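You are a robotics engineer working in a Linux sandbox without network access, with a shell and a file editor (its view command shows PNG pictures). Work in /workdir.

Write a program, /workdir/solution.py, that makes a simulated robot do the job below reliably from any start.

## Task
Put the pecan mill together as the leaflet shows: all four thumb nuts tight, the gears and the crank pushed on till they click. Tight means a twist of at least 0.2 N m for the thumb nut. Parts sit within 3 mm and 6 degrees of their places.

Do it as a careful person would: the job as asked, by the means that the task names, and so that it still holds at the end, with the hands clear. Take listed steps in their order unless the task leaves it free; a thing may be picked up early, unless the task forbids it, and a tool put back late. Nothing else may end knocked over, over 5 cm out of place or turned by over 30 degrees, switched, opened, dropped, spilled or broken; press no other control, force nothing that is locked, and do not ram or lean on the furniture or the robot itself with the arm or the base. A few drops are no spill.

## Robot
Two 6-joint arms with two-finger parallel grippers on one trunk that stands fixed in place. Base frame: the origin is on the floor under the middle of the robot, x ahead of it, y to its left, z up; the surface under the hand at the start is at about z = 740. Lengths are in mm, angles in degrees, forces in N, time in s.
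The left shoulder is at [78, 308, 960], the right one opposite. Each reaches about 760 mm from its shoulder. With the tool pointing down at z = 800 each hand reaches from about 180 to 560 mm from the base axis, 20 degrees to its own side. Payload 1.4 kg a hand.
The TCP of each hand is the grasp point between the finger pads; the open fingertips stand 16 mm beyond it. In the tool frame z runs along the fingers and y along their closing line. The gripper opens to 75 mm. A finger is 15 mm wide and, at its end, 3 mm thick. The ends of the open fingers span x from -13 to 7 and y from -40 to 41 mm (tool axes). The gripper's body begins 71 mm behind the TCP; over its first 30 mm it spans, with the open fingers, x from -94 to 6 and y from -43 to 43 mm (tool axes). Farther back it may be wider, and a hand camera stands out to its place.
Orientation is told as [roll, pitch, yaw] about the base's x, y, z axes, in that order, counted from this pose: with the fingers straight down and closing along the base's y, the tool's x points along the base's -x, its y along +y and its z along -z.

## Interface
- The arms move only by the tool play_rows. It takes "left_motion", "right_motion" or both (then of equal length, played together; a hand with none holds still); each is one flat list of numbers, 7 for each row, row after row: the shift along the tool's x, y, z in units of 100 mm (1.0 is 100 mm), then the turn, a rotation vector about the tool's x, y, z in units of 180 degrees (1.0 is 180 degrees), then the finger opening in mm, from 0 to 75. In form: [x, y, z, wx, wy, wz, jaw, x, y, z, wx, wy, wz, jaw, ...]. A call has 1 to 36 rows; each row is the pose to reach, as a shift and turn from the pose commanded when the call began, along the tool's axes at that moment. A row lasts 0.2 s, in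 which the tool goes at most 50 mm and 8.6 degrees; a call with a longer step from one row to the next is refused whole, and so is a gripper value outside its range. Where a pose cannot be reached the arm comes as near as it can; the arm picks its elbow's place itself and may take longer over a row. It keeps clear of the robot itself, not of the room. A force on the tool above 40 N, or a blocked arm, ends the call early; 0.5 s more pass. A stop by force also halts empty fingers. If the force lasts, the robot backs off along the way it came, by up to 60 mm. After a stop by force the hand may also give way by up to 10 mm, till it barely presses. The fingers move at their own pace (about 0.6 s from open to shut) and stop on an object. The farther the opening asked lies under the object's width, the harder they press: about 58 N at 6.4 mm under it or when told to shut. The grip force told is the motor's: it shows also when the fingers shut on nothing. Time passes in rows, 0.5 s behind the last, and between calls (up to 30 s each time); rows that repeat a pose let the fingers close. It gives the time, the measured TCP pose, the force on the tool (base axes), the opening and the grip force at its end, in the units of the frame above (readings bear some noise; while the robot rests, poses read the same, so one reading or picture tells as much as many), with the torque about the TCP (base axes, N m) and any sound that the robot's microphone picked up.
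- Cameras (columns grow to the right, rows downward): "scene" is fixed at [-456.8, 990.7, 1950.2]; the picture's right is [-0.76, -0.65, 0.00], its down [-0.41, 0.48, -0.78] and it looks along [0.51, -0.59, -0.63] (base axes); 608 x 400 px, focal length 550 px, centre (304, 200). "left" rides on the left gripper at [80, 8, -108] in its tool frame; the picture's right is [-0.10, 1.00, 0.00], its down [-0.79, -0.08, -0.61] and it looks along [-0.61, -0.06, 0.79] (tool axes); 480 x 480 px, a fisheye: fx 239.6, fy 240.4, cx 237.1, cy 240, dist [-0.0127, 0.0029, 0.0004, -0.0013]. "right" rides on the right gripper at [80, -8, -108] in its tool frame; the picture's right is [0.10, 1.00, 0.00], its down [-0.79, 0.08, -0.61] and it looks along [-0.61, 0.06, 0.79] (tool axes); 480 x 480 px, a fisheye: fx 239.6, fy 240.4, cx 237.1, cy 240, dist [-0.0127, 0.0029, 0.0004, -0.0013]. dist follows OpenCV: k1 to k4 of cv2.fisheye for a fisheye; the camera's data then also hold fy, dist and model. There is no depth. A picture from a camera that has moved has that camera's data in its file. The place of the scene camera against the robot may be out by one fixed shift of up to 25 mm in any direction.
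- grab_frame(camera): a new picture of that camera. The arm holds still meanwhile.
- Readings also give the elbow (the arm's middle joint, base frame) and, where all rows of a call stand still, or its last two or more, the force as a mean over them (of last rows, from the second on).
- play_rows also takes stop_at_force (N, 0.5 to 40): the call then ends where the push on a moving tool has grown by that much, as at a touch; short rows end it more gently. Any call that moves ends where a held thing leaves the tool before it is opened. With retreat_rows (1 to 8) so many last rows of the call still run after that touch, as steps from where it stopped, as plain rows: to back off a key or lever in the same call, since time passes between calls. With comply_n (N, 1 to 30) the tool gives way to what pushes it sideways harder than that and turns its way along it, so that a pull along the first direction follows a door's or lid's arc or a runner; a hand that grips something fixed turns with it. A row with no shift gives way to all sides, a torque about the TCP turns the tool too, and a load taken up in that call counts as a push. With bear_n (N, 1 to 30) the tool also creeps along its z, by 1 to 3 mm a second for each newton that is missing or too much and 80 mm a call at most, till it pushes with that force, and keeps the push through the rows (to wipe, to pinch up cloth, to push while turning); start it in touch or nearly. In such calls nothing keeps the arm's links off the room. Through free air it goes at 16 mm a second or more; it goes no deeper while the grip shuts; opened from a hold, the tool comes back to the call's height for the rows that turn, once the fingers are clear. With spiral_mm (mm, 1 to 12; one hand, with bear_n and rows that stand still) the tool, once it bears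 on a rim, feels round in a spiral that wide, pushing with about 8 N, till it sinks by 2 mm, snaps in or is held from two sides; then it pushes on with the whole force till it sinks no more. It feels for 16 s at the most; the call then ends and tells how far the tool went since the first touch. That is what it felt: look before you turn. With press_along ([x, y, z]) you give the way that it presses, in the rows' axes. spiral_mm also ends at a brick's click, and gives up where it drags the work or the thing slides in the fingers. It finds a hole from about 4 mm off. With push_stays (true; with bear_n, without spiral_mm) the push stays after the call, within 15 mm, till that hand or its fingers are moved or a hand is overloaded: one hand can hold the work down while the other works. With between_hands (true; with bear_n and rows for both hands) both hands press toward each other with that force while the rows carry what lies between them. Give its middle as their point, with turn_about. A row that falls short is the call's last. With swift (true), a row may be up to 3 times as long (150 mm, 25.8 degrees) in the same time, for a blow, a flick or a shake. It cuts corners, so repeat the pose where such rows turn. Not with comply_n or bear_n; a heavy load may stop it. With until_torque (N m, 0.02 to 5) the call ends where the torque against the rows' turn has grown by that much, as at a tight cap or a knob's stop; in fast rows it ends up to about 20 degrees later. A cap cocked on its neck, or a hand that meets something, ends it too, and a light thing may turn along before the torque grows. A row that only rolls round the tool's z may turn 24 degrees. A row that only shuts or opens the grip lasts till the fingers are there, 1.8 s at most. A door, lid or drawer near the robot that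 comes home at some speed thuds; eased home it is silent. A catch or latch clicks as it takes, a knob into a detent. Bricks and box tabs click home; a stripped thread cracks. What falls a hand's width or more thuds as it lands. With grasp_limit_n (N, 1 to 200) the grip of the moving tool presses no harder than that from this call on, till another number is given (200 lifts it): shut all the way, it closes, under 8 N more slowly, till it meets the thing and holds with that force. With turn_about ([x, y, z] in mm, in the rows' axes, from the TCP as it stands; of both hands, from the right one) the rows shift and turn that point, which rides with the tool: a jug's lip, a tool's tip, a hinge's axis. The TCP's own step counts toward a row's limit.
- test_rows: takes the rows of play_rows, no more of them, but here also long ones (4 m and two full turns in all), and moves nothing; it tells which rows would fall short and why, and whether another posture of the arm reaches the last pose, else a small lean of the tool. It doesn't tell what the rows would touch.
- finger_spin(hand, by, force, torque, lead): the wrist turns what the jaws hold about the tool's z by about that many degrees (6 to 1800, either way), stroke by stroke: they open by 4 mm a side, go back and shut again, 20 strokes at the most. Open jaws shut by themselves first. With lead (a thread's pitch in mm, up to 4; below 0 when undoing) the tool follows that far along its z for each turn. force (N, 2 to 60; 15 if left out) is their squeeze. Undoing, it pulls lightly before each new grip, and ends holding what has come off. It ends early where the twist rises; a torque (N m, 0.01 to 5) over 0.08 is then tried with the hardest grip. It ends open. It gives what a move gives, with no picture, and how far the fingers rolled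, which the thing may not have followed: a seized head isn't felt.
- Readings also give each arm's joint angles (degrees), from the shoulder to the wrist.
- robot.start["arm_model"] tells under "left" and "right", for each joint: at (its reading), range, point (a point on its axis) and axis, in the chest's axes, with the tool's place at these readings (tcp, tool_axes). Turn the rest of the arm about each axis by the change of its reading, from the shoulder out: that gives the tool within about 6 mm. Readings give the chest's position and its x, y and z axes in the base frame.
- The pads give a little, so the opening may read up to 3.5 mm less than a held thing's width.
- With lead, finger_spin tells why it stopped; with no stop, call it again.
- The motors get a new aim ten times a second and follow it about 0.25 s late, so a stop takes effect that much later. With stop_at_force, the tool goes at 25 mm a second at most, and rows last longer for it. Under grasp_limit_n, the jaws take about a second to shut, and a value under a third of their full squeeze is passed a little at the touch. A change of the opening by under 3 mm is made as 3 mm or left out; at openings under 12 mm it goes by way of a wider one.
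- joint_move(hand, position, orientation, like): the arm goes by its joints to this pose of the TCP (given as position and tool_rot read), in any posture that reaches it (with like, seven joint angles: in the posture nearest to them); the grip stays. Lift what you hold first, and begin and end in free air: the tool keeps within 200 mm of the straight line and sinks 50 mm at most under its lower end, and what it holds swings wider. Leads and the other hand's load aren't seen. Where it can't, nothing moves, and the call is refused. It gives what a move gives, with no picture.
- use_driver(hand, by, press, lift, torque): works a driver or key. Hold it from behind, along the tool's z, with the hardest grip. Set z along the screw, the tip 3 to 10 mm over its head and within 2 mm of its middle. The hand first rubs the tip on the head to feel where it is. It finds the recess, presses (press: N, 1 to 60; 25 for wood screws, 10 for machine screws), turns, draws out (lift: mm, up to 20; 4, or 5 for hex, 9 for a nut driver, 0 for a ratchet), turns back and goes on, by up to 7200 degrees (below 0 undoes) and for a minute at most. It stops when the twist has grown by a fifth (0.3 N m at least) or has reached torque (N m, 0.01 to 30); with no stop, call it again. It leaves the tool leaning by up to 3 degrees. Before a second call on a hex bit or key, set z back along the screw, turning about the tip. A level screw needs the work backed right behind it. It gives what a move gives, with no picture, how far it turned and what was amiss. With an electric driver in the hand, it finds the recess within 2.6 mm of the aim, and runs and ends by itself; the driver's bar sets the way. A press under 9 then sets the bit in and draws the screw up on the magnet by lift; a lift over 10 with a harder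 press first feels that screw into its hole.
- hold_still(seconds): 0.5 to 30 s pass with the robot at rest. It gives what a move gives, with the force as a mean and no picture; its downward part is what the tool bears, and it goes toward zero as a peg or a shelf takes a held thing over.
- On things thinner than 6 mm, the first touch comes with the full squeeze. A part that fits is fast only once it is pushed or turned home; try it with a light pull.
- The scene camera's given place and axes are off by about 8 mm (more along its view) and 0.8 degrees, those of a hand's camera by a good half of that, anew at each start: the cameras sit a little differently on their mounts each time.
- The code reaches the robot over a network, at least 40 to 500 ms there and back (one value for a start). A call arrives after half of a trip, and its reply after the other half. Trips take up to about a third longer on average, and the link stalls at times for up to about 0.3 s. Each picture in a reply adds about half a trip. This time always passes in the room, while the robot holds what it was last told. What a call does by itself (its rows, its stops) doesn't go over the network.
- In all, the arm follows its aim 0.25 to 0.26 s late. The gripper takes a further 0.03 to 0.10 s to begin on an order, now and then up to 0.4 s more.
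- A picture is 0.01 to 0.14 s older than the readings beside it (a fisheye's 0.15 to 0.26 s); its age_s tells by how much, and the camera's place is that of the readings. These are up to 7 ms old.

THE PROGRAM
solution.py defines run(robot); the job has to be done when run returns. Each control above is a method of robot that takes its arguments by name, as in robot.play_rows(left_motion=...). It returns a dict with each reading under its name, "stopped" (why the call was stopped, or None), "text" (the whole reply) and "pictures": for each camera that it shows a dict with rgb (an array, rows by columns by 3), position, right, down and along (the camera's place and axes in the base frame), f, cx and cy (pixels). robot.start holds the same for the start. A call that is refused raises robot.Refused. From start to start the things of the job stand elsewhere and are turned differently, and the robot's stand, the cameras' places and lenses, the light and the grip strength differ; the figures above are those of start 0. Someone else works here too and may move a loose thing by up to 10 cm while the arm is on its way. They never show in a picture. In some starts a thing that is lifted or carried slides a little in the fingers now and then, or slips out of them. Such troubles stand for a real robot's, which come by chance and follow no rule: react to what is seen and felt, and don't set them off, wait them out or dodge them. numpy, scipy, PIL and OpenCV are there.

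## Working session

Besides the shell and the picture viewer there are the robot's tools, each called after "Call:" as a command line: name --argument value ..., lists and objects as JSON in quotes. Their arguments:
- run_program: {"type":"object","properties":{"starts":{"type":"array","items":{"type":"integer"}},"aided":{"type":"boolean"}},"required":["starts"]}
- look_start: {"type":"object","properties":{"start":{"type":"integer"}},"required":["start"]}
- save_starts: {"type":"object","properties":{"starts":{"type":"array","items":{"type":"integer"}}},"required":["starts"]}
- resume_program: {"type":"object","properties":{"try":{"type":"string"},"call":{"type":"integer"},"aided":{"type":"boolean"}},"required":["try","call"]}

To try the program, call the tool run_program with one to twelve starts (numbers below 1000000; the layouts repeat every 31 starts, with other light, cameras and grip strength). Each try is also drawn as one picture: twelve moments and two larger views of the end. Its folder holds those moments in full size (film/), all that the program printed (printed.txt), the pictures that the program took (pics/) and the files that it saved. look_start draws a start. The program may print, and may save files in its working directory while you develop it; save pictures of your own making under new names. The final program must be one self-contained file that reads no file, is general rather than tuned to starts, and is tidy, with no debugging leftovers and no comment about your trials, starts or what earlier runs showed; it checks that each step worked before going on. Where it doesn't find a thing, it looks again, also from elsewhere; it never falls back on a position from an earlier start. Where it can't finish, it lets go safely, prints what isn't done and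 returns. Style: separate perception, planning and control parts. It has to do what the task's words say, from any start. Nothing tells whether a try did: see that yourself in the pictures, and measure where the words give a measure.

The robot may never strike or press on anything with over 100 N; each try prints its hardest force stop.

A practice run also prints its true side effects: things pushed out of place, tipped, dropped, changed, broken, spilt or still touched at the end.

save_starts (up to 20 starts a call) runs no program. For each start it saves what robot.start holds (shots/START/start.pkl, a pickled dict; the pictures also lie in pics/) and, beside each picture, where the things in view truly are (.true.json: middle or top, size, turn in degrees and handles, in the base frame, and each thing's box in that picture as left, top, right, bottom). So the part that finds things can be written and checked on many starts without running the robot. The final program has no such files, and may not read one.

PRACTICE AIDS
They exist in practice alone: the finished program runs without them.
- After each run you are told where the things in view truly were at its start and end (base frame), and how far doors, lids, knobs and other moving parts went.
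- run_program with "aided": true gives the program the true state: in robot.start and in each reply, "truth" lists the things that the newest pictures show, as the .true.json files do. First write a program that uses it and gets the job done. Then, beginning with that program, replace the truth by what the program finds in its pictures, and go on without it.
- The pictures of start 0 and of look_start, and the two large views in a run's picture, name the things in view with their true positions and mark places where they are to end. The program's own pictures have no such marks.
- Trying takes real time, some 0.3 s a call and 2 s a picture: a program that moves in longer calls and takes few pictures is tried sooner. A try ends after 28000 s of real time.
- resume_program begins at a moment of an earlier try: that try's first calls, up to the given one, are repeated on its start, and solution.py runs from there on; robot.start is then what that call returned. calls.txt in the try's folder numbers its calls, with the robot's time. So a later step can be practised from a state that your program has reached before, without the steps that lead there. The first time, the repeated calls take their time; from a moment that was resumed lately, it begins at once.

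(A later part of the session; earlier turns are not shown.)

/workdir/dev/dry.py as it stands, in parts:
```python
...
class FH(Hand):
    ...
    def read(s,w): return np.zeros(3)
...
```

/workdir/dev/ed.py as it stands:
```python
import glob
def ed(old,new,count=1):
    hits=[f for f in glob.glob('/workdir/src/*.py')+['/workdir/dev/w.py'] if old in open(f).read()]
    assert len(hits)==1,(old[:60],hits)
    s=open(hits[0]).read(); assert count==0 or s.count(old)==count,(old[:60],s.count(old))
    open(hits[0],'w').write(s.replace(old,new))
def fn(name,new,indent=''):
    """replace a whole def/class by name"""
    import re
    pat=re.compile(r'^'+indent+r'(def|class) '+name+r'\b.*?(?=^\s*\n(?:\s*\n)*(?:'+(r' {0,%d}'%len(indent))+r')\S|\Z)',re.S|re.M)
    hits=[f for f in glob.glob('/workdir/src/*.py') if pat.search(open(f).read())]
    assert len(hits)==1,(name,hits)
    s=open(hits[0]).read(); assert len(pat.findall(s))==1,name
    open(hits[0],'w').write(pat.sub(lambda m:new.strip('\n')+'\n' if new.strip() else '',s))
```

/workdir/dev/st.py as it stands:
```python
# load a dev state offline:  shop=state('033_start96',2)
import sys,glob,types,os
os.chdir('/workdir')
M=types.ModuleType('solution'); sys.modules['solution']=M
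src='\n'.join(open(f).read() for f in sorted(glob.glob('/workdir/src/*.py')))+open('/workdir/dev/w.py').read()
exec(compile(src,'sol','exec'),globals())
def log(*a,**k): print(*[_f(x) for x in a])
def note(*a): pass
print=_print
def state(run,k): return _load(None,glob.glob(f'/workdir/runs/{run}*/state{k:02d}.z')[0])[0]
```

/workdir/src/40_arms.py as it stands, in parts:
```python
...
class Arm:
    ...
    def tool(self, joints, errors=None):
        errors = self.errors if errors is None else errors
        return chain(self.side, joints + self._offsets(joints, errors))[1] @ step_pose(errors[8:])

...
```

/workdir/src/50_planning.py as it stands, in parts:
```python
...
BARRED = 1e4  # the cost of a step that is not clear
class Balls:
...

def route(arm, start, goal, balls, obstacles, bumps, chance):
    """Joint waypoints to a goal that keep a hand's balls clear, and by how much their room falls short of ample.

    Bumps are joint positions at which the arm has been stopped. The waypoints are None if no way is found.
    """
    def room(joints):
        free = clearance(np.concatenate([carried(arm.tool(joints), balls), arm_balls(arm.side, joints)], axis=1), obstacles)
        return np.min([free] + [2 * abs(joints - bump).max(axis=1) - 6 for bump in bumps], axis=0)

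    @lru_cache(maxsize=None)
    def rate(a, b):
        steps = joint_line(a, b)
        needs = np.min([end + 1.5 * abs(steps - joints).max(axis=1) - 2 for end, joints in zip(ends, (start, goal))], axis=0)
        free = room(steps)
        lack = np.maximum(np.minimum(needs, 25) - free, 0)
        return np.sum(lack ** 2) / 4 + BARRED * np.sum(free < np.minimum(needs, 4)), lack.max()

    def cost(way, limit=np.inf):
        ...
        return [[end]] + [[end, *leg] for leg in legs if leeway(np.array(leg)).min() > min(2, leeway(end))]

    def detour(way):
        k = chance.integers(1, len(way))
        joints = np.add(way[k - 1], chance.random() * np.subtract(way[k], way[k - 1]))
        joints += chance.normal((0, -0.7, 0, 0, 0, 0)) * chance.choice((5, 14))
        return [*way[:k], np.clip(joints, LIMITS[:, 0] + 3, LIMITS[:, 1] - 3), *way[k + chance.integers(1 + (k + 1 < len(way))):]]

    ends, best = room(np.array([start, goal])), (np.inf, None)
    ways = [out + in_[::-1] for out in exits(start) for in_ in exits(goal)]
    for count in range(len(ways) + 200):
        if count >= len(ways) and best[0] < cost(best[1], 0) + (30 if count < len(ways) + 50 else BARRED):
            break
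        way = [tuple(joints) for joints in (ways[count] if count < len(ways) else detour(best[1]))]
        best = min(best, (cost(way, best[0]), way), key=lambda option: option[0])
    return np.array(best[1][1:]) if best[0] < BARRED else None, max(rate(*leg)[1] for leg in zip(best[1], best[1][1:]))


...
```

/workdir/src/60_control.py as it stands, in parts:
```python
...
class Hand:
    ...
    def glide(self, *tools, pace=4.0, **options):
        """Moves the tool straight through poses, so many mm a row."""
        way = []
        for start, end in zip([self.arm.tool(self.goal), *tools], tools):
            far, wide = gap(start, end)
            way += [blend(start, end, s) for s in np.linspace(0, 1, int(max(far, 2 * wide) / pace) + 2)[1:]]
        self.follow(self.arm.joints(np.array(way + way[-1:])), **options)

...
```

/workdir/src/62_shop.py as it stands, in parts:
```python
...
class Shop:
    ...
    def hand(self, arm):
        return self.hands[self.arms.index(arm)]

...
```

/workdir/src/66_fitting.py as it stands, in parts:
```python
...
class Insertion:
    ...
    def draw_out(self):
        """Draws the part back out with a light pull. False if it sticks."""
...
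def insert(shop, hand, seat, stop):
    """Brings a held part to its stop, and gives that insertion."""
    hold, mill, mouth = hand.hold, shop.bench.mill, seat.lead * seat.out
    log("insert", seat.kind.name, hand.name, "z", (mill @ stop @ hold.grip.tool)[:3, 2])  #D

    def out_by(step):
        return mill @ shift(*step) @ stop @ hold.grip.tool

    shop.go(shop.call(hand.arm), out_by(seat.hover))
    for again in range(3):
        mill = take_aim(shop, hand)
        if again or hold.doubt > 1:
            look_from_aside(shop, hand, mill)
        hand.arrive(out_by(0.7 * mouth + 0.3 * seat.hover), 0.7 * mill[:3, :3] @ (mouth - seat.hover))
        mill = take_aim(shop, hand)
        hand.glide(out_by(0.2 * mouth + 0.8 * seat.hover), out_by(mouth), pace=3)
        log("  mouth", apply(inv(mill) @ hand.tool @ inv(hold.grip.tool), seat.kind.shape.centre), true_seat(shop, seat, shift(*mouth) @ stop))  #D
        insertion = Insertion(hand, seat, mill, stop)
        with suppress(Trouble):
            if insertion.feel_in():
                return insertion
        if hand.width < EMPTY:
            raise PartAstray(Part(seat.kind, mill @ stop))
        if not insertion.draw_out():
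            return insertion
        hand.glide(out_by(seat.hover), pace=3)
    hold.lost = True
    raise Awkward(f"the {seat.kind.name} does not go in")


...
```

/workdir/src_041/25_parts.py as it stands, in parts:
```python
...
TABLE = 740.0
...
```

```bash
cd /workdir && cat src/62_shop.py src/64_handling.py src/70_job.py
```

```text
# ---------------------------------------------------------------- control: getting about and looking round

UNKNOWN = [(ROBOT, np.eye(4)), (Shape([box((-500, 1500), (-900, 900), (700, OVERHEAD - 30))]), np.eye(4))]
SLIM = 4.0  # the opening at which the fingers hide the least


class Shop:
    """Both hands, and what they know of the bench."""

    def __init__(self, robot):
        self.link = Link(robot)
        self.hands = [Hand(self.link, name) for name in SIDES]
        self.arms = [hand.arm for hand in self.hands]
        self.calibration, self.bench, self.chance = Calibration(self.arms), None, np.random.default_rng(0)

    def hand(self, arm):
        return self.hands[self.arms.index(arm)]

    def other(self, hand):
        return self.hands[hand is self.hands[0]]

    def lacking(self):
        return self.bench.lacking(*[hand.hold for hand in self.hands if hand.hold])

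    @staticmethod
    def balls(hand, jaw=None):
        """Balls round a hand and what it holds, in tool axes; also with the fingers at another opening."""
        narrow, wide = sorted((round(hand.width), round(hand.width if jaw is None else jaw)))
        held = [carried(inv(hand.hold.grip.tool), hand.hold.kind.balls)] if hand.hold else []
        return np.vstack([hand_balls(wide), hand_balls(narrow)[:60 * (wide > narrow + 8):3], *held])

    def body(self, hand):
        return arm_body(hand.side, hand.joints, hand.tool, self.balls(hand))

    def go(self, hand, goal, jaw=None):
        """Takes a hand round all that is known to a pose or to joint angles. If it meets something, it backs off."""
        if hand.jaw == 0 and not hand.hold:
            hand.release(hand.width + 12)
        start, goal = hand.goal, hand.arm.joints(goal) if goal.ndim == 2 else goal
        obstacles = (self.bench.obstacles() if self.bench else UNKNOWN) + [self.body(self.other(hand))]
        for clutter in (self.bench.clutter if self.bench else [], []) if leeway(goal) > -2 else ():
            way, lack = route(hand.arm, start, goal, self.balls(hand, jaw), obstacles + clutter, hand.bumps, self.chance)
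            if lack > 15: log("  route lacks", round(lack), way is not None and len(way), bool(clutter))  #D
            if way is not None:
                try:
                    return hand.travel(way, jaw, max(35 - lack, 14))
                except Stopped as stop:
                    if "left the tool" not in str(stop):
                        hand.retrace([start, *way])
                    raise
        raise NoWay(f"the {hand.name} hand finds no way")

    def park(self, hand):
        if abs(hand.goal - PARK).max() > 5:
            self.go(hand, PARK)

    def call(self, arm):
        """The hand of an arm, with the other one out of its way."""
        hand = self.hand(arm)
        self.park(self.other(hand))
        return hand

    def vantages(self, hand, spot, outlook, screens):
        """Joint positions, well clear of all that is known, at which a hand sees a spot past some screens."""
        choices = lookouts(hand.arm, spot, outlook)
        tools, obstacles = hand.arm.tool(choices), self.bench.obstacles() + self.bench.clutter
        obstacles += [self.body(other) for other in self.hands if other.hold]
        clear = np.isfinite(strain(hand.arm, tools[:, None], OPEN, obstacles, 4.0))
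        clear &= clearance(carried(tools, hand_balls(OPEN)), obstacles) > 25
        for shape, place in screens:
            target = apply(inv(place), [spot])
            if shape.depth(target)[0] > 5 and shape.radius > 50:
                clear[clear] = [not shape.hides(target, eye, 4.0)[0] for eye in (inv(place) @ tools[clear] @ hand.arm.mount)[:, :3, 3]]
        return choices[clear]

    def gaze(self, hand, spot, count, outlook=GAZE):
        """Up to so many pictures of a spot, one after the other, from unlike sides."""
        if self.bench:
            choices = self.vantages(hand, spot, outlook, self.bench.things() if spot[2] < TABLE + 140 else [])
        else:
            choices = lookouts(hand.arm, spot, outlook._replace(lowest=OVERHEAD))
        for joints in spread_out(choices, SURVEY, min(count, len(choices))):
            try:
                self.go(self.call(hand.arm), joints, SLIM)
            except (Stopped, NoWay):
                continue
            yield hand.look()

    def gaze_near(self, spot, count, outlook=GAZE):
        """Pictures of a spot by the free hand that is nearer to it, and by the other if these are too few."""
        hands = sorted((hand for hand in self.hands if not hand.hold), key=lambda hand: -hand.side * spot[1])
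        return islice((view for hand in hands for view in self.gaze(hand, spot, count, outlook)), count)

    def overview(self):
        views = []
        for hand in self.hands:
            if not hand.hold:
                for joints in SURVEY:
                    self.go(self.call(hand.arm), joints, SLIM)
                    views.append(hand.look())
        return views

    def fit_mounts(self, start):
        """Finds how the cameras sit on the hands."""
        views = []
        for hand in self.hands:
            own = [View(start["pictures"][hand.name], hand.arm, hand.width)]
            hand.travel([PARK], OPEN)
            own.append(hand.look())
            hand.arm.mount = inv(max((fit_mount(view) for view in own), key=lambda fit: fit.score).place)
            views += own
        return views

    def locate_mill(self, views):
        """Finds the frame from closer pictures of where some pictures show red, or of where it was. These are added to them."""
        for count in (4, 7):
            spot = spot_mill(views)[0] if views else self.bench.mill[:3, 3]
            target = spot + (TOP if self.bench else 90) * Z
            close = [view for hand in self.hands if not hand.hold for view in self.gaze(hand, target, count)]
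            views += close
            mill = find_mill(close, spot, self.calibration) if close else None
            if mill:
                return mill
        raise Trouble("the mill's frame is not to be found")

    def survey(self):
        """Finds the frame, the parts and the free room on the bench."""
        views = self.fit_mounts(self.link.robot.start) + self.overview()
        mill = self.locate_mill(views)
        finds, doubtful = take_stock(views, KIT, Bench(mill.place), self.calibration)
        places = settle(finds, self.calibration)
        self.bench = Bench(mill.place)
        for find, place in zip(finds, places):
            self.bench.add(find.kind, place)
        log("stock", self.bench.mill[:2, 3], round(yaw_of(self.bench.mill)), "lacking", [k.name for k in self.lacking()], [a.errors for a in self.arms])  #D
        self.chart(views)
        if self.lacking():
            self.search(doubtful, views)
            self.chart(views)

    def chart(self, views):
        self.bench.chart(bare_share(views, self.bench.things() + [(CHEST, np.eye(4))]) > 0.5)

    def search(self, spots, views=None):
        """Looks for the lacking parts: at some spots, and then wherever the pictures show the least."""
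        views, around = ([], spots[0] if spots else None) if views is None else (views, None)
        for attempt in range(4):
            if attempt == 2 and around is not None or not (spots or views):
                views, around = views + self.overview(), None
            if attempt or around is None:
                spots = spots[:2] + list(least_seen(views, self.bench, 2, around))
            for spot in spots:
                views += self.gaze_near(np.r_[spot[:2], TABLE + 10], 3)
            finds, spots = take_stock(views, self.lacking(), self.bench, self.calibration, around)
            for find in finds:
                self.bench.add(find.kind, self.inspect(find) if find.kind.tumbles and find.kind in self.bench.handled else find.place)
            log("search", attempt, len(views), [(f.kind.name, f.place[:3, 3].round(), round(f.score, 2)) for f in finds], "doubtful", np.round(spots))  #D
            if not self.lacking():
                return

    def inspect(self, find):
        """The place of a found part by pictures from close by and low down, which tell better how it lies."""
        spot = apply(find.place, find.kind.shape.centre)
        views = list(self.gaze_near(spot, 4, SIDELONG))
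        views += self.gaze_near(spot, 5 - len(views), CLOSE._replace(distances=(170, 220)))
        finds = take_stock(views, {find.kind: 1}, self.bench, self.calibration, spot, 70)[0] if len(views) > 2 else []
        log("  inspect", len(views), [(f.place[:3, 3], f.place[:3, 2] * 10, round(f.score, 2)) for f in [find, *finds]], true_all(self, find.kind))  #D
        for view in views[:3]: note(view, "inspect", ((finds or [find])[0].kind.shape, inv(view.camera) @ (finds or [find])[0].place, [view.hand]))  #D
        return (finds or [find])[0].place

    def look_at_mill(self, hand, view, sideways=3.0, yaw=1.0):
        """The mill's place as a hand sees it from where it is, which is what counts for that hand's next moves."""
        held = [(hand.hold.kind.shape, hand.tool @ inv(hand.hold.grip.tool))] if hand.hold else []
        mill, match = sight_mill(view, self.bench, self.calibration, held, sideways, yaw)
        log("  mill", hand.name, round(match, 2), pose_step(inv(self.bench.mill) @ mill))  #D
        if match < 0.4:
            raise MillAstray("the mill is not where it was")
        far, wide = gap(upright(mill), self.bench.mill)
        if far > 6 or wide > 2.5:
            self.bench.mill = upright(mill)
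        return mill
# ---------------------------------------------------------------- control: picking up, laying down, handing over

EMPTY = 0.6  # fingers that shut farther hold nothing
SURE = 0.78  # the match at which a part counts as seen where it is expected


def has_hold(hand, width):
    return max(EMPTY, width - 5.5) < hand.width < width + 3.5


def check_hold(hand, view):
    """Measures how a part sits in the fingers. True if it has slid in them; trouble if there is no telling how."""
    hold = hand.hold
    if hand.width < EMPTY:
        raise Trouble(f"the {hold.kind.name} is no longer in the {hand.name} hand")
    tool, match, slid = sight_held(view, hold.kind, hold.taken, hold.doubt, [0.75, *hold.matches][-1])
    log("  held", round(match, 2), "SLID" * slid, pose_step(inv(hold.taken) @ tool), "w", hand.width)  #D
    if slid or match < 0.5: note(view, f"held {match:.2f}", (hold.kind.shape, inv(tool @ hand.arm.mount), [view.hand]))  #D
    hold.matches.append(match)
    unlike = match < max(0.24, 0.55 * max(hold.matches)) * 0.75 ** hold.part.put_back
    hold.lost = unlike or slid and hold.kind.small and hold.part.put_back < 3 or not has_hold(hand, hold.grip.width)
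    if hold.lost:
        raise Trouble(f"the {hold.kind.name} sits askew in the {hand.name} hand")
    hold.grip = hold.grip._replace(tool=tool)
    if slid:
        hold.taken, hold.doubt = tool, 2.0
    return slid


def close_in(shop, pick, doubt, sure, screens=()):
    """Brings the open fingers up to a part, looking twice on the way. Gives the pose at which they are to shut."""
    hand, part, planned = shop.hand(pick.arm), pick.part, pick.part.place
    relative = inv(planned) @ pick.place @ pick.grip.tool
    approach, things = -55 * (planned @ relative)[:3, 2], shop.bench.things(part) + list(screens)
    shop.go(hand, shift(*approach) @ planned @ relative, pick.jaw)
    for last in (False, True):
        view = hand.look()
        seen, match = sight_part(view, part.kind, part.place, things, doubt + shop.calibration.doubt(view, part.place))
        log("  see", part.kind.name, round(match, 2), pose_step(inv(part.place) @ seen))  #D
        if match < (0.8 * sure if last else sure):
            raise PartAstray(part)
        part.place = grounded(part.kind, seen)
        if part in shop.bench.loose and gap(planned, seen)[0] > 12:
            raise Trouble(f"the {part.kind.name} lies a little elsewhere")
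        if not last:
            hand.glide(shift(*0.27 * approach) @ seen @ relative, pace=8)
    return seen @ relative


def feel_down(shop, pick, tool, relative):
    """Lowers the open fingers round a small part till they touch it or the bench, and gives the pose at which they are to shut.

    A picture tells in which direction the part lies, and the touch how far off. The touch may shift the part.
    """
    hand, kind, place, jaw = shop.hand(pick.arm), pick.part.kind, tool @ inv(relative), pick.grip.width + 10
    room, ray = headroom(kind, tool @ inv(pick.grip.tool), tool, jaw), unit((place - hand.tool @ hand.arm.mount)[:3, 3])
    if room is None:
        return tool
    hand.arrive(shift(z=8 - room) @ tool, -4 * Z, 1.5)
    hand.glide(shift(z=-5 - room) @ tool, pace=1.5, force=-1.2 * Z, jaw=jaw)
    higher = (hand.tool - tool)[2, 3] + room + 0.5
    log("  touch", room, round(higher, 1), (hand.tool - tool)[:2, 3], ray)  #D
    place = shift(*higher * ray[:2] * ray[2] / (ray[2] ** 2 + 0.12), higher) @ place
    hand.glide(shift(z=7) @ hand.tool, pace=3)
    seen, match = sight_part(hand.look(), kind, place, shop.bench.things(pick.part), bench_doubt(place, 4, 0.4, 2, 1))
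    log("  see again", round(match, 2), (seen - place)[:3, 3])  #D
    tool = (seen if match > 0.7 else place) @ relative
    hand.arrive(tool, -5 * Z, 1.2)
    return tool


def seize(hand, pick, tool):
    """Shuts the fingers on a part if they have come round it. Gives by how much they miss their pose."""
    if gap(hand.tool, tool)[0] > 2.5:
        hand.glide(tool, pace=3)
    if gap(hand.tool, tool)[0] > 2.5 and not pick.part.kind.small:
        hand.arrive(tool, 8 * tool[:3, 2], 1.5)
    if np.all(abs(pose_step(inv(tool) @ hand.tool)[:3]) < (5, 7, 9)):
        there = hand.tool
        hand.grip(0)
        if hand.width > pick.grip.width + 3.5:  # the fingertips have met something wider beyond the spot
            log("  too wide", hand.width)  #D
            hand.grip(pick.jaw)
            hand.glide(there @ shift(z=-4), pace=2)
            there, tool = hand.tool, tool @ shift(z=-2)
            hand.grip(0)
        log("  shut", pose_step(inv(tool) @ there), "w", hand.width)  #D
        if has_hold(hand, pick.grip.width):
            return pose_step(inv(tool) @ there)
    log("  missed", pose_step(inv(tool) @ hand.tool))  #D
    hand.grip(pick.jaw)
    hand.withdraw(55)
    raise Trouble(f"the fingers have missed the {pick.part.kind.name}")


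def take(shop, pick):
    """Picks a part up from the bench."""
    log("take", pick.part.kind.name, pick.part.place[:3, 3].round(), pick.arm.side, "cost", round(pick.cost, 1), "jaw", pick.jaw, "z", (pick.place @ pick.grip.tool)[:3, 2])  #D
    hand, part = shop.call(pick.arm), pick.part
    relative, doubted = inv(part.place) @ pick.place @ pick.grip.tool, sum(gap(tool, part.place)[0] < 70 for tool in part.tried)
    part.tried.append(pick.place @ pick.grip.tool)
    tool = close_in(shop, pick, part.doubt, SURE * 0.85 ** min(doubted, 2))
    if part.kind.small:
        tool = feel_down(shop, pick, tool, relative)
    hand.hold = Hold(hand.arm, part, pick.grip, seize(hand, pick, tool))
    shop.bench.loose.remove(part)
    shop.bench.handled.add(part.kind)
    hand.glide(shift(z=40) @ hand.arm.tool(hand.goal), pace=6)
    check_hold(hand, hand.look())
    part.tried.pop()
    return hand


def let_go(hand, slack=SEAT_SLACK + 2):
    """Opens the fingers where they are, without a jerk."""
    width, hand.hold = max(hand.hold.grip.width, hand.width), None
    hand.relax()
    hand.grip(min(OPEN, width + slack))


def lay_down(shop, hand, place):
    log("lay", hand.hold.kind.name, place[:3, 3].round())  #D
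    hold = hand.hold
    shop.go(hand, shift(z=40) @ place @ hold.grip.tool)
    if check_hold(hand, hand.look()):
        raise Trouble(f"the {hold.kind.name} has slid in the fingers")
    hand.glide(shift(z=4) @ place @ hold.grip.tool)
    hand.glide(shift(z=-1) @ place @ hold.grip.tool, pace=1.5, force=-1.2 * Z)
    log("  down", pose_step(inv(place) @ hand.tool @ inv(hold.grip.tool)))  #D
    let_go(hand, PICK_SLACK)
    hold.part.place = place
    shop.bench.loose.append(hold.part)
    hand.withdraw(55)


def hand_over(shop, giver, put):
    log("hand over", giver.hold.kind.name, "to grip", put.taker.grip.width)  #D
    shop.go(giver, put.place @ giver.hold.grip.tool)
    if check_hold(giver, giver.look()):
        raise Trouble(f"the {giver.hold.kind.name} has slid in the fingers")
    taker, offered = shop.other(giver), Part(giver.hold.kind, giver.tool @ inv(giver.hold.grip.tool))
    pick = put.taker._replace(part=offered, place=offered.place @ inv(put.place) @ put.taker.place)
    tool = close_in(shop, pick, spread(3, 3, 3, 2, 2, 2), 0.55, [(hand_shape(round(giver.width)), giver.tool)])
    taker.hold = Hold(taker.arm, giver.hold.part, pick.grip, seize(taker, pick, tool))
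    taker.hold.doubt = 2.0
    taker.relax()
    let_go(giver, 8)
    giver.withdraw()
    shop.park(giver)
    check_hold(taker, taker.look())


def holder(shop):
    return next((hand for hand in shop.hands if hand.hold), None)


def set_aside(shop, hand, mill, kept_free):
    """Lays a held part down where it is out of the way."""
    put = plan_aside(shop.arms, shop.bench, [hand.hold], mill, kept_free, -1.0)
    if not put.hold:
        raise Trouble(f"there is no room for the {hand.hold.kind.name}")
    lay_down(shop, hand, put.place)


def put_back(shop, hand):
    """Lays a part down by touch, however it sits in the fingers: where it was if that can be. Then it is looked for."""
    hold, bench = hand.hold, shop.bench
    log("put back", hold.kind.name)  #D
    hold.grip, hold.lost = hold.meant, True
    homes = hold.part.place @ hold.kind.turns
    strains = bench_strains(hand.arm, [hold.grip], homes, bench.obstacles(), least=-3.0)[0]
    home = homes[strains.argmin()]
    if strains.min() == np.inf or not has_hold(hand, hold.grip.width):
        put = plan_aside(shop.arms, bench, [hold], bench.mill, footprint((LANE, bench.mill)), -3.0)
        if not put.hold and strains.min() == np.inf:
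            raise Trouble(f"there is no room for the {hold.kind.name}")
        home = put.place if put.hold else home
    shop.go(hand, shift(z=45) @ home @ hold.grip.tool)
    for height in range(36, -10, -9):
        hand.glide(tool := shift(z=height) @ home @ hold.grip.tool, pace=3)
        if (hand.tool - tool)[2, 3] > 8:
            break
    let_go(hand, PICK_SLACK + 6)
    hand.withdraw(55)
    shop.search([home[:3, 3]])
    for part in bench.loose:
        if part.kind is hold.kind:
            part.put_back = hold.part.put_back + 1


def move_aside(shop, part, mill, kept_free):
    """Moves a loose part out of the way, if a hand can. The mill is to stand at a place."""
    for clutter in (shop.bench.clutter, []):
        holds = any_picks(shop.arms, part, shop.bench.obstacles(part) + clutter)
        put = plan_aside(shop.arms, shop.bench, holds, mill, kept_free) if holds else NO_PUT
        if put.hold:
            set_aside(shop, take(shop, put.hold), mill, kept_free)
            return True
    return False


def regrasp(shop, hand, seat):
    bench = shop.bench
    bench.spurned.append((hand.arm, hand.hold.meant))
    onward = onward_costs(shop.arms, seat, bench)
    for clutter in (bench.clutter, []):
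        put = plan_regrasp(shop.arms, bench, [hand.hold], onward, bench.obstacles() + clutter, -1.0)
        if put.hold:
            return hand_over(shop, hand, put) if put.taker else lay_down(shop, hand, put.place)
    raise Trouble(f"the {seat.kind.name} cannot be taken anew")


def rake_in(shop, part):
    """Draws a part that no hand can take over the bench, with shut fingers on its top. False if that cannot be either."""
    rake = plan_rake(shop.arms, shop.bench, part)
    if rake:
        log("rake", part.kind.name, part.place[:3, 3].round(), rake.arm.side, round(rake.cost, 1), rake.step, "z", rake.tool[:3, 2])  #D
        hand, grip = shop.call(rake.arm), Grip(inv(part.place) @ shift(z=RAKE_HOVER) @ rake.tool, 0, 0)
        above = close_in(shop, Pick(0, rake.arm, grip, part, part.place, 0), part.doubt, SURE)
        hand.arrive(above, -6 * Z, 2)
        tool = shift(z=-RAKE_HOVER) @ above
        hand.glide(tool, pace=2)
        hand.lean(tool, -2.2 * Z)
        hand.glide(shift(*rake.step) @ tool, pace=2, force=-2.2 * Z + unit(rake.step))
        log("  raked", (hand.tool - tool)[:3, 3])  #D
        hand.glide(shift(*rake.step + 30 * Z) @ tool)
        hand.withdraw(30)
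        shop.bench.loose.remove(part)
        shop.search([part.place[:3, 3] + 0.7 * rake.step])
    return bool(rake)


def make_way(shop, seat):
    """Does something about a part that no hand can bring to its seat."""
    bench = shop.bench
    parts = [part for part in bench.loose if part.kind is seat.kind]
    if seat_costs(shop.arms, seat, bench.mill, bench.obstacles(*bench.loose))[:, seat.kind.handy | (seat.kind is CRANK)].min() == np.inf:
        raise OutOfReach(f"no hand reaches the {seat.kind.name}'s place")
    blocker = find_blocker(shop.arms, bench, seat)
    near = [(Shape([barrel(110, (0, 1))]), upright(part.place)) for part in parts]
    kept_free = np.any([footprint(thing) for thing in near + [(LANE, bench.mill)]], axis=0)
    part = parts[shop.chance.integers(len(parts))]
    if blocker and move_aside(shop, blocker, bench.mill, kept_free):
        return
    if any_picks(shop.arms, part, bench.obstacles(part)):
        raise OutOfReach(f"no hand can bring the {seat.kind.name} to its place")
    if not rake_in(shop, part):
        raise PartAstray(part)


def fetch(shop, seat):
    """Gets a part into a hand with a grip that can seat it. Gives the hand, and the part's place in the mill's axes."""
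    bench, regrasps = shop.bench, 0
    for _ in range(12):
        hand = holder(shop)
        if hand and hand.hold.kind is not seat.kind:
            set_aside(shop, hand, bench.mill, footprint((LANE, bench.mill)))
        elif hand:
            stop = best_stop(hand.hold, seat, bench)
            if stop is not None:
                return hand, stop
            if (regrasps := regrasps + 1) > 3:
                break
            regrasp(shop, hand, seat)
        elif not any(part.kind is seat.kind for part in bench.loose):
            shop.search([])
            if not any(part.kind is seat.kind for part in bench.loose):
                raise Trouble(f"the {seat.kind.name} is not to be found")
        elif pick := plan_fetch(shop.arms, bench, seat):
            take(shop, pick)
        else:
            make_way(shop, seat)
    raise OutOfReach(f"no good grip on the {seat.kind.name} is to be had")
# ---------------------------------------------------------------- the job

def recover(shop, troubles):
    """Brings the hands and what is known of the bench in order again after a step has gone wrong in some ways."""
    spots, bench, trouble = [], shop.bench, troubles[-1]
    if isinstance(trouble, PartAstray):
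        bench.loose = [part for part in bench.loose if part is not trouble.part]
        spots.append(trouble.part.place[:3, 3])
    for hand in shop.hands:
        if hand.hold and hand.width < EMPTY:
            spots.append(hand.tool[:3, 3])
            hand.hold = None
        if not hand.hold and abs(hand.goal - PARK).max() > 5:
            if hand.jaw == 0:
                hand.grip(hand.width + 12)
            hand.withdraw(30)
    if isinstance(trouble, MillAstray):
        ways = shop.locate_mill([]).place @ SPINS[::12]  # seated parts hide what tells its front from its back
        bench.mill = ways[gap(bench.mill, ways)[1].argmin()]
    hand = holder(shop)
    if hand and (hand.hold.lost or not has_hold(hand, hand.hold.grip.width) or len(troubles) % 3 == 0):
        put_back(shop, hand)
    elif spots and shop.lacking():
        shop.search(spots)
    if isinstance(trouble, OutOfReach) or isinstance(trouble, Awkward) and sum(isinstance(t, Awkward) for t in troubles) % 2 == 0:
        bench.shunned.append(bench.mill)
        stand_mill(shop)


def attempt(shop, step, *arguments):
    """Does a step, and tries again when it goes wrong."""
    troubles = []
    for hand in shop.hands:
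        hand.bumps.clear()
    while len(troubles) < 12:
        try:
            if troubles and shop.bench:
                recover(shop, troubles)
            return step(shop, *arguments)
        except Trouble as trouble:
            troubles.append(trouble)
            print(f"Trying again: {trouble}.")
            log("TROUBLE", trouble, trace=True)  #D
    raise troubles[-1]


def steps():
    """The job's steps in the leaflet's order, each with what it is called."""
    yield "finding the parts", Shop.survey
    yield "standing the frame within reach", stand_mill
    for seat in LEAFLET:
        yield f"putting the {seat.kind.name} in", put_in, BOX_START if seat is BOX_SEAT else seat
        if seat is BOX_SEAT:
            yield "sliding the catch box home", slide_box_home
        if seat in NUT_SEATS:
            yield "tightening the thumb nut", screw_down, seat


def clear_away(shop):
    """Lays down what is still held, and takes the hands out of the way."""
    if holder(shop):
        put_back(shop, holder(shop))
    for hand in shop.hands:
        shop.park(hand)


def run(robot):
    shop, left = Shop(robot), list(steps())
    shop, left = dev_begin(robot, shop, left)  #D
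    try:
        while left:
            dev_step(shop, left)  #D
            if dev_attempt(shop, left): continue  #D
            attempt(shop, *left[0][1:])
            left.pop(0)
    except Trouble as trouble:
        print(f"Giving up: {trouble}. Not done: {'; '.join(step[0] for step in left)}.")
    try:
        attempt(shop, clear_away)
    except Trouble as trouble:
        print(f"The hands are not clear: {trouble}.")
    if not left:
        print("The mill is put together.")
    dev_end(shop)  #D
```

```bash
cd /workdir && cat > /tmp/e1.py <<'EOF'
exec(open('/workdir/dev/ed.py').read())
ed('''        if not insertion.draw_out():
            return insertion
        hand.glide(out_by(seat.hover), pace=3)''','''        if not insertion.draw_out() and insertion.short < seat.play + 3:
            return insertion
        hand.glide(out_by(seat.hover), pace=3)''')
ed('''def route(arm, start, goal, balls, obstacles, bumps, chance):''','''def route(arm, start, goal, balls, obstacles, bumps, chance, laden):''')
ed('''    Bumps are joint positions at which the arm has been stopped. The waypoints are None if no way is found.
''','''    Bumps are joint positions at which the arm has been stopped. A laden hand keeps low. The waypoints are None if no way is found.
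''')
ed('''        return np.sum(lack ** 2) / 4 + BARRED * np.sum(free < np.minimum(needs, 4)), lack.max()
''','''        high = np.maximum(arm.tool(steps)[:, 2, 3] - max(ceiling, TABLE + 110), 0).sum() / 25 if laden else 0
        return np.sum(lack ** 2) / 4 + high + BARRED * np.sum(free < np.minimum(needs, 4)), lack.max()
''')
ed('''    ends, best = room(np.array([start, goal])), (np.inf, None)
''','''    ends, ceiling, best = room(np.array([start, goal])), arm.tool(np.array([start, goal]))[:, 2, 3].max(), (np.inf, None)
''')
ed('''obstacles + clutter, hand.bumps, self.chance)''','''obstacles + clutter, hand.bumps, self.chance, bool(hand.hold))''')
EOF
python3 /tmp/e1.py; cat v/tumb.txt; grep -n "route(" dev/*.py | head; cat dev/dry.py
```

```text
dev/d1.py:14:            w=route(h.arm,h.goal,q,hand_balls(75),[(ROBOT,np.eye(4)),(Shape([box((-500,1500),(-900,900),(700,925))]),np.eye(4))])
dev/d1.py:18:        h.travel(route(h.arm,h.goal,PARK,hand_balls(75),[(ROBOT,np.eye(4)),(Shape([box((-500,1500),(-900,900),(700,925))]),np.eye(4))]))
dev/e1.py:10:ed("""            way = route(hand.arm, hand.goal, goal, self.balls(hand, jaw or 0), obstacles + clutter, self.chance)
dev/e1.py:12:                return hand.travel(way, jaw)""","""            way, room = route(hand.arm, hand.goal, goal, self.balls(hand, jaw or 0), obstacles + clutter, self.chance)
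dev/e14.py:9:            h.travel(route(h.arm,h.goal,q,hand_balls(75),high)); V.append(h.look())
dev/e14.py:10:        h.travel(route(h.arm,h.goal,PARK,hand_balls(75),high))
dev/e14.py:18:    h.travel(route(h.arm,h.goal,h.arm.joints(T@shift(z=-50)),hand_balls(22),obs),22); v=h.look(); ft=fit_mill(v,W,spread(4,4,4,1,1,1)); print(ft.score); W2=v.camera@ft.place; T=W2@inv(W)@T
dev/r1.py:16:            t=time.process_time(); w,l=route(a,s0,g,balls,obs,[],rng); out+=f' | {None if w is None else len(w)} lack {l:.0f} len {np.linalg.norm(np.diff([s0,*w],axis=0),axis=1).sum()/np.linalg.norm(g-s0):.2f} t{time.process_time()-t:.1f}'
dev/y.py:23:        w=route(h.arm,h.goal,h.arm.joints(T) if T.shape==(4,4) else T,balls,s.obs(held)); assert w is not None
# kinematic dry run of the real control flow with perfect perception:  dry.py [n...]
exec(open('/workdir/dev/st.py').read())
import pickle
K={k.name:k for k in KIT}; OUT=[]; RNG=np.random.default_rng(int(os.environ.get('SEED',0)))
def log(*a,trace=False):
    if a[0] in('take','lay','hand over','rake','shove','drag','put back','TROUBLE','insert','FAILED'): OUT.append(' '.join(_f(x) for x in a[:5 if a[0] in('shove','take') else 3 if a[0] in ('lay','rake') else 2]).replace('.0',''))
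    if a[0]=='  braces' and a[1]==0: OUT.append('NOBRACE')
def print(*a): pass
class L:
    heard=''; clicked=False
class FH(Hand):
    def __init__(s,name,arm): s.name,s.side,s.jaw,s.hold,s.arm=name,SIDES[name],OPEN,None,arm; s.aim=s.goal=s.j=PARK.copy(); s.trim=np.zeros(6); s.bumps=[]; s.adrift=False; s.w=OPEN; s.stop=6
    joints=property(lambda s:s.j); width=property(lambda s:s.w)
    def read(s,w): return np.zeros(3)
    def play(s,aims,jaw=None):
        s.j=s.aim=np.clip(s.goal,LIMITS[:,0],LIMITS[:,1])
        if jaw is not None: s.jaw=float(np.ravel(jaw)[-1]); s.w=s.jaw or s.stop
    def look(s): return types.SimpleNamespace(arm=s.arm)
def sight_part(view,kind,place,things,doubt): return place,1.3
_seize=seize
def seize(hand,pick,tool): hand.stop=pick.grip.width; m=_seize(hand,pick,tool); return m+np.r_[RNG.normal(0,1.2,3),0,RNG.normal(0,1),0]
def feel_down(shop,pick,tool,rel): return tool
def check_hold(hand,view): return False
def look_from_aside(*a): pass
def confirm(*a): pass
def look_at_seat(shop,view,seat,wanted): return shop.bench.mill,pose_step(inv(wanted)@shop.bench.seated[seat])
Shop.look_at_mill=lambda s,h,v,a=3,b=1: s.bench.mill@(flat_pose(*RNG.normal(0,2.5,2),RNG.normal(0,1.5)) if a==8 else shift(*RNG.normal(0,1.5,3)))
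Insertion.feel_in=lambda s:(s.move_to(0),True)[1]; Insertion.is_captive=lambda s:True
def press_against(shop,ins,brace):
    h=shop.other(ins.hand)
    if brace is not None: grasp_mill(shop,h,brace,BRACE_JAW); h.release(BRACE_JAW)
    shop.link.clicked=True
_put=put_in
def put_in(shop,seat): shop.link.clicked=False; _put(shop,seat)
Strokes.run_down=lambda s:setattr(s,'turned',6.5); Strokes.tighten=lambda s:True
_rake=plan_rake; PEND=[]
def plan_rake(arms,b,part):
    r=_rake(arms,b,part)
    if r: PEND.append((part.kind,shift(*.8*r.step)@part.place))
    return r
_pb=put_back
def put_back(shop,hand): PEND.append((hand.hold.kind,hand.hold.part.place)); _pb(shop,hand)
_rec=recover
def recover(shop,c):
    t=c[-1]
    if isinstance(t,PartAstray): PEND.append((t.part.kind,t.part.place))
    _rec(shop,c)
def _search(s,spots,views=None):
    while PEND:
        k,p=PEND.pop()
        if k in s.lacking(): s.bench.add(k,p)
Shop.search=_search
def true_seat(*a): return ''
def one(n):
    A,M,P,B=pickle.load(open(f'/workdir/data/full{n}.pkl','rb')); arms=[Arm(s,a[0]) for s,a in zip((1,-1),A)]
    for a,(mo,e) in zip(arms,A): a.errors=e
    b=Bench(M)
    for k,pl in P: b.add(K[k],pl)
    b.chart(B>.5); OUT.clear(); PEND.clear()
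    for k,c in b.lacking().items():
        OUT.append(f'LACK {k.name}')
    s=object.__new__(Shop); s.link=L(); s.hands=[FH(nm,a) for nm,a in zip(SIDES,arms)]; s.arms=arms; s.bench=b; s.chance=np.random.default_rng(0)
    s.calibration=types.SimpleNamespace(doubt=lambda v,p:0); t=time.process_time(); fails=0
    for name,step,*args in list(steps())[1:]:
        if step in(put_in,screw_down) and args[0] not in b.seated and args[0].kind in s.lacking() and not any(p.kind is args[0].kind for p in b.loose): b.seated[args[0]]=args[0].place; continue
        try: attempt(s,step,*args)
        except Trouble as e:
            log('FAILED',name); fails+=1; break
        except Exception: OUT.append('CRASH '+traceback.format_exc()[-400:]); fails+=1; break
    open(f'/workdir/data/dry{n}.txt','w').write('\n'.join(OUT)); c=lambda w:sum(o.startswith(w) for o in OUT)
    _print(n,'FAIL'*fails,f"take {c('take')} meet {c('hand over')} drag {c('drag')} rake {c('rake')} t{time.process_time()-t:.0f}",[o[8:60] if o[0]=='T' else o for o in OUT if o.startswith(('TROUBLE','FAILED','CRASH','NOBRACE','LACK'))][:6],flush=True)
if __name__=='__main__':
    import multiprocessing as mp
    with mp.Pool(int(os.environ.get('J',2))) as p: p.map(one,[int(a) for a in sys.argv[1:]] or range(62,93),1)
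```

```bash
cd /workdir && cat dev/tl.sh; for n in 137 139 141; do echo "=== $n"; grep -E "TROUBLE|FAILED|UNSEEN|search|stock|shove|rake" runs/041_start$n/log.txt | cut -c1-230 | head -40; done
```

```text
#!/bin/bash
# tl.sh run from to  : log lines between times, without the dull ones
awk -v a=$2 -v b=$3 '$1>=a && $1<=b' /workdir/runs/$1/log.txt | grep -v -E "^\s*[0-9]+\s+(${4:-stroke|in|drag|out}) " | cut -c1-${5:-170}
=== 137
  153 stock [499.4 105.1] -92 lacking [thumb nut] [[-0.4 -0.3 -0.8 3.0 1.5 4.0 0.2 1.1 0.9 0.7 -1.5 -0.1 -0.2 -0.2] [1.5 -0.3 -1.6 1.2 3.0 2.6 0.3 1.5 2.1 -0.1 -1.5 0.2 -0.3 0.1]]
  248 search 0 33 [[thumb nut [618.0 89.0 740.0] 1.11] [thumb nut [613.0 35.0 740.0] 1.11]] doubtful []
  248 shove [480.0 100.0] -90 3 [black gear]
  343 shove [488.0 108.0] -88 2 []
  581 TROUBLE the catch box does not slide home @slide_box_home
  653 TROUBLE the left arm is too short @put_in>insert>arrive>glide>follow>straining
  707 TROUBLE the left arm is too short @put_in>insert>arrive>glide>follow>straining
  842 TROUBLE the white bearing is not where it was @put_in>fetch>regrasp>hand_over>close_in
  851 TROUBLE the white bearing is not where it was @put_in>fetch>regrasp>hand_over>close_in
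  859 TROUBLE the white bearing is not where it was @put_in>fetch>regrasp>hand_over>close_in
  909 search 0 3 [[white bearing [437.0 547.0 741.0] 1.23]] doubtful []
 1060 TROUBLE the right arm is too short @put_in>insert>arrive>glide>follow>straining
 1136 TROUBLE the fingers have missed the silver roller @put_in>fetch>take>seize
 2582 TROUBLE the thumb nut sits askew in the right hand @put_in>insert>take_aim>check_hold
 2624 search 0 3 [[thumb nut [618.0 38.0 757.0] 1.08]] doubtful []
 2624 rake thumb nut [618.0 38.0 757.0] -1 0.4 [-22.5 -39.0 0.0] z [0.5 0.8 -0.4]
 2654   raked [-28.3 -40.7 -15.2]
 2688 search 0 3 [] doubtful [603.0 6.0 753.0]
 2773 search 1 12 [[thumb nut [605.0 32.0 753.0] 1.02]] doubtful []
 3107 TROUBLE the black gear sits askew in the right hand @put_in>fetch>make_way>move_aside>take>check_hold
 3183 search 0 3 [[black gear [461.0 -39.0 740.0] 1.24]] doubtful []
 3990 TROUBLE no good grip on the thumb nut is to be had @put_in>fetch
 3992 shove [500.0 200.0] -105 8 []
 4054 shove [500.0 200.0] -105 2 []
 4082 shove [495.0 195.0] -104 2 []
 4485 TROUBLE the left arm stopped: stopped in row 17 (left hand): the held thing left the tool; the commanded pose is now the measured one @put_in>fetch>make_way>move_aside>set_aside>lay_down>go>travel>follow>play
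 4555 search 0 3 [[black gear [397.0 29.0 760.0] 1.19]] doubtful []
 4555 TROUBLE no hand can bring the thumb nut to its place @put_in>fetch>make_way
 4584 shove [480.0 75.0] -105 8 [black gear]
 4584 shove [560.0 175.0] -105 5 []
 4642 TROUBLE the right arm stopped: stopped in row 6 (right hand): the arm was blocked; the commanded pose is now the measured one @recover>stand_mill>drag>lean>play
 4644 TROUBLE no hand can bring the thumb nut to its place @put_in>fetch>make_way
 4668 shove [500.0 -125.0] -90 18 [brass gear crank]
=== 139
  130 stock [566.9 39.5] -89 lacking [thumb nut catch box] [[1.8 -0.4 -1.4 2.1 2.6 -1.5 0.2 1.2 1.6 -0.7 -1.1 0.2 -0.0 0.1] [-1.7 -0.6 -1.2 4.9 -0.3 2.7 0.4 1.6 1.7 0.7 -0.3 -0.1 -0.2 -0.1]]
  201 search 0 33 [[thumb nut [672.0 -1.0 740.0] 1.1]] doubtful [412.0 723.0 740.0]
  249 search 1 42 [] doubtful [416.0 723.0 740.0]
  295 search 2 51 [] doubtful [459.0 669.0 740.0]
  374 search 3 60 [] doubtful [419.0 717.0 740.0]
  374 shove [420.0 -75.0] 15 21 [thumb nut blue bearing brass gear black gear hopper finger guard thumb nut]
  480 TROUBLE the fingers have missed the brass gear @stand_mill>move_aside>take>seize
  482 shove [480.0 100.0] -90 7 [blue bearing black gear]
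  631 shove [485.0 96.0] -90 2 []
  636 TROUBLE the left arm stopped: stopped in row 5 (left hand): the held thing left the tool; the commanded pose is now the measured one @put_in>fetch>search>overview>go>travel>follow>play
  724 search 0 18 [[catch box [359.0 134.0 740.0] 1.15]] doubtful []
  758 TROUBLE the fingers have missed the catch box @put_in>fetch>take>seize
  762 TROUBLE the catch box is not where it was @put_in>fetch>take>close_in
  796 search 0 3 [[catch box [343.0 118.0 740.0] 1.02]] doubtful []
  816 TROUBLE the catch box is not where it was @put_in>fetch>take>close_in
  852 search 0 3 [[catch box [347.0 128.0 740.0] 1.08]] doubtful []
  871 TROUBLE the catch box is not where it was @put_in>fetch>take>close_in
  907 search 0 3 [[catch box [350.0 135.0 740.0] 1.06]] doubtful []
  929 TROUBLE the catch box is not where it was @put_in>fetch>take>close_in
  975 search 0 3 [[catch box [352.0 142.0 740.0] 1.07]] doubtful []
  997 TROUBLE the catch box is not where it was @put_in>fetch>take>close_in
 1042 search 0 3 [[catch box [353.0 148.0 740.0] 1.09]] doubtful []
 1106 TROUBLE the catch box lies a little elsewhere @put_in>fetch>take>close_in
 1129 TROUBLE the fingers have missed the catch box @put_in>fetch>take>seize
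 1133 TROUBLE the catch box is not where it was @put_in>fetch>take>close_in
 1133 FAILED putting the catch box in the catch box is not where it was
 1135 TROUBLE the catch box lies a little elsewhere @slide_box_home>put_in>fetch>take>close_in
 1157 TROUBLE the fingers have missed the catch box @slide_box_home>put_in>fetch>take>seize
 1160 TROUBLE the catch box lies a little elsewhere @slide_box_home>put_in>fetch>take>close_in
 1183 TROUBLE the fingers have missed the catch box @slide_box_home>put_in>fetch>take>seize
 1186 TROUBLE the catch box lies a little elsewhere @slide_box_home>put_in>fetch>take>close_in
 1208 TROUBLE the fingers have missed the catch box @slide_box_home>put_in>fetch>take>seize
 1212 TROUBLE the catch box lies a little elsewhere @slide_box_home>put_in>fetch>take>close_in
 1234 TROUBLE the fingers have missed the catch box @slide_box_home>put_in>fetch>take>seize
 1238 TROUBLE the catch box lies a little elsewhere @slide_box_home>put_in>fetch>take>close_in
 1260 TROUBLE the fingers have missed the catch box @slide_box_home>put_in>fetch>take>seize
 1260 FAILED sliding the catch box home the fingers have missed the catch box
 1336 TROUBLE the left arm is too short @put_in>fetch>take>glide>follow>straining
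 1882 TROUBLE the fingers have missed the hopper @put_in>fetch>take>seize
 1890 TROUBLE the hopper lies a little elsewhere @put_in>fetch>take>close_in
=== 141
  150 stock [423.4 165.9] -92 lacking [] [[-0.1 -0.1 -1.6 0.8 1.7 -0.8 0.1 1.5 1.4 0.3 -0.9 0.1 0.0 -0.0] [-0.1 -0.5 -1.8 0.0 -1.7 0.5 0.3 1.3 1.4 -0.1 -1.1 -0.0 -0.1 0.0]]
  150 shove [480.0 125.0] -90 5 [hopper]
  248 shove [482.0 130.0] -90 2 []
  733 TROUBLE the left arm stopped: stopped in row 6 (left hand): the held thing left the tool; the commanded pose is now the measured one @put_in>insert>go>travel>follow>play
  753 search 0 3 [[blue bearing [571.0 277.0 745.0] 1.48]] doubtful []
  806 rake blue bearing [571.0 277.0 745.0] 1 4.3 [-39.0 22.5 0.0] z [0.5 -0.5 -0.7]
  840   raked [-39.7 22.8 0.5]
  865 search 0 3 [[blue bearing [562.0 278.0 745.0] 1.42]] doubtful []
  865 rake blue bearing [562.0 278.0 745.0] 1 4.3 [-39.0 22.5 0.0] z [0.5 -0.5 -0.7]
  902   raked [-38.5 21.3 0.1]
  930 search 0 3 [[blue bearing [562.0 278.0 745.0] 1.49]] doubtful []
  930 rake blue bearing [562.0 278.0 745.0] 1 4.3 [-39.0 22.5 0.0] z [0.5 -0.5 -0.7]
  964   raked [-40.7 20.3 0.3]
  991 search 0 3 [[blue bearing [559.0 278.0 745.0] 1.48]] doubtful []
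  991 rake blue bearing [559.0 278.0 745.0] 1 4.3 [-22.5 39.0 0.0] z [0.5 -0.5 -0.7]
 1026   raked [-23.1 36.7 -0.1]
 1048 search 0 3 [[blue bearing [548.0 300.0 744.0] 1.48]] doubtful []
 1836 TROUBLE the left arm stopped: stopped in row 5 (left hand): the held thing left the tool; the commanded pose is now the measured one @put_in>insert>go>travel>follow>play
 1877 search 0 3 [] doubtful [359.0 -472.0 757.0]
 1944 search 1 12 [] doubtful [358.0 -471.0 757.0]
 2068 search 2 31 [] doubtful [358.0 -471.0 757.0]
 2121 search 3 40 [] doubtful [358.0 -471.0 757.0]
 2141 TROUBLE the thumb nut lies a little elsewhere @put_in>fetch>take>close_in
 2146 TROUBLE the thumb nut lies a little elsewhere @put_in>fetch>take>close_in
 2182 TROUBLE the thumb nut sits askew in the left hand @put_in>insert>take_aim>check_hold
 2264 search 0 3 [[thumb nut [483.0 -226.0 740.0] 1.11]] doubtful []
 2291 search 1 9 [] doubtful []
 2380 search 2 25 [] doubtful [356.0 -471.0 757.0]
 2434 search 3 33 [] doubtful [357.0 -470.0 757.0]
 2831 search 0 16 [] doubtful [475.0 -661.0 743.0]
 2941 search 1 25 [[thumb nut [357.0 -469.0 743.0] 1.04]] doubtful []
 3292 TROUBLE the black gear sits askew in the left hand @put_in>fetch>take>check_hold
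 3366 search 0 3 [[black gear [242.0 20.0 740.0] 1.19]] doubtful []
 3394 TROUBLE the black gear sits askew in the left hand @put_in>fetch>take>check_hold
 3474 search 0 3 [[black gear [240.0 15.0 740.0] 1.24]] doubtful []
 3620 TROUBLE the black gear does not click @put_in>press_home
 3705 search 0 3 [[black gear [234.0 15.0 740.0] 1.22]] doubtful []
 3781 TROUBLE the fingers have missed the mill @put_in>press_home>press_against>grasp_mill
 3825 TROUBLE the fingers have missed the mill @put_in>press_home>press_against>grasp_mill
 3870 TROUBLE the fingers have missed the mill @put_in>press_home>press_against>grasp_mill
```

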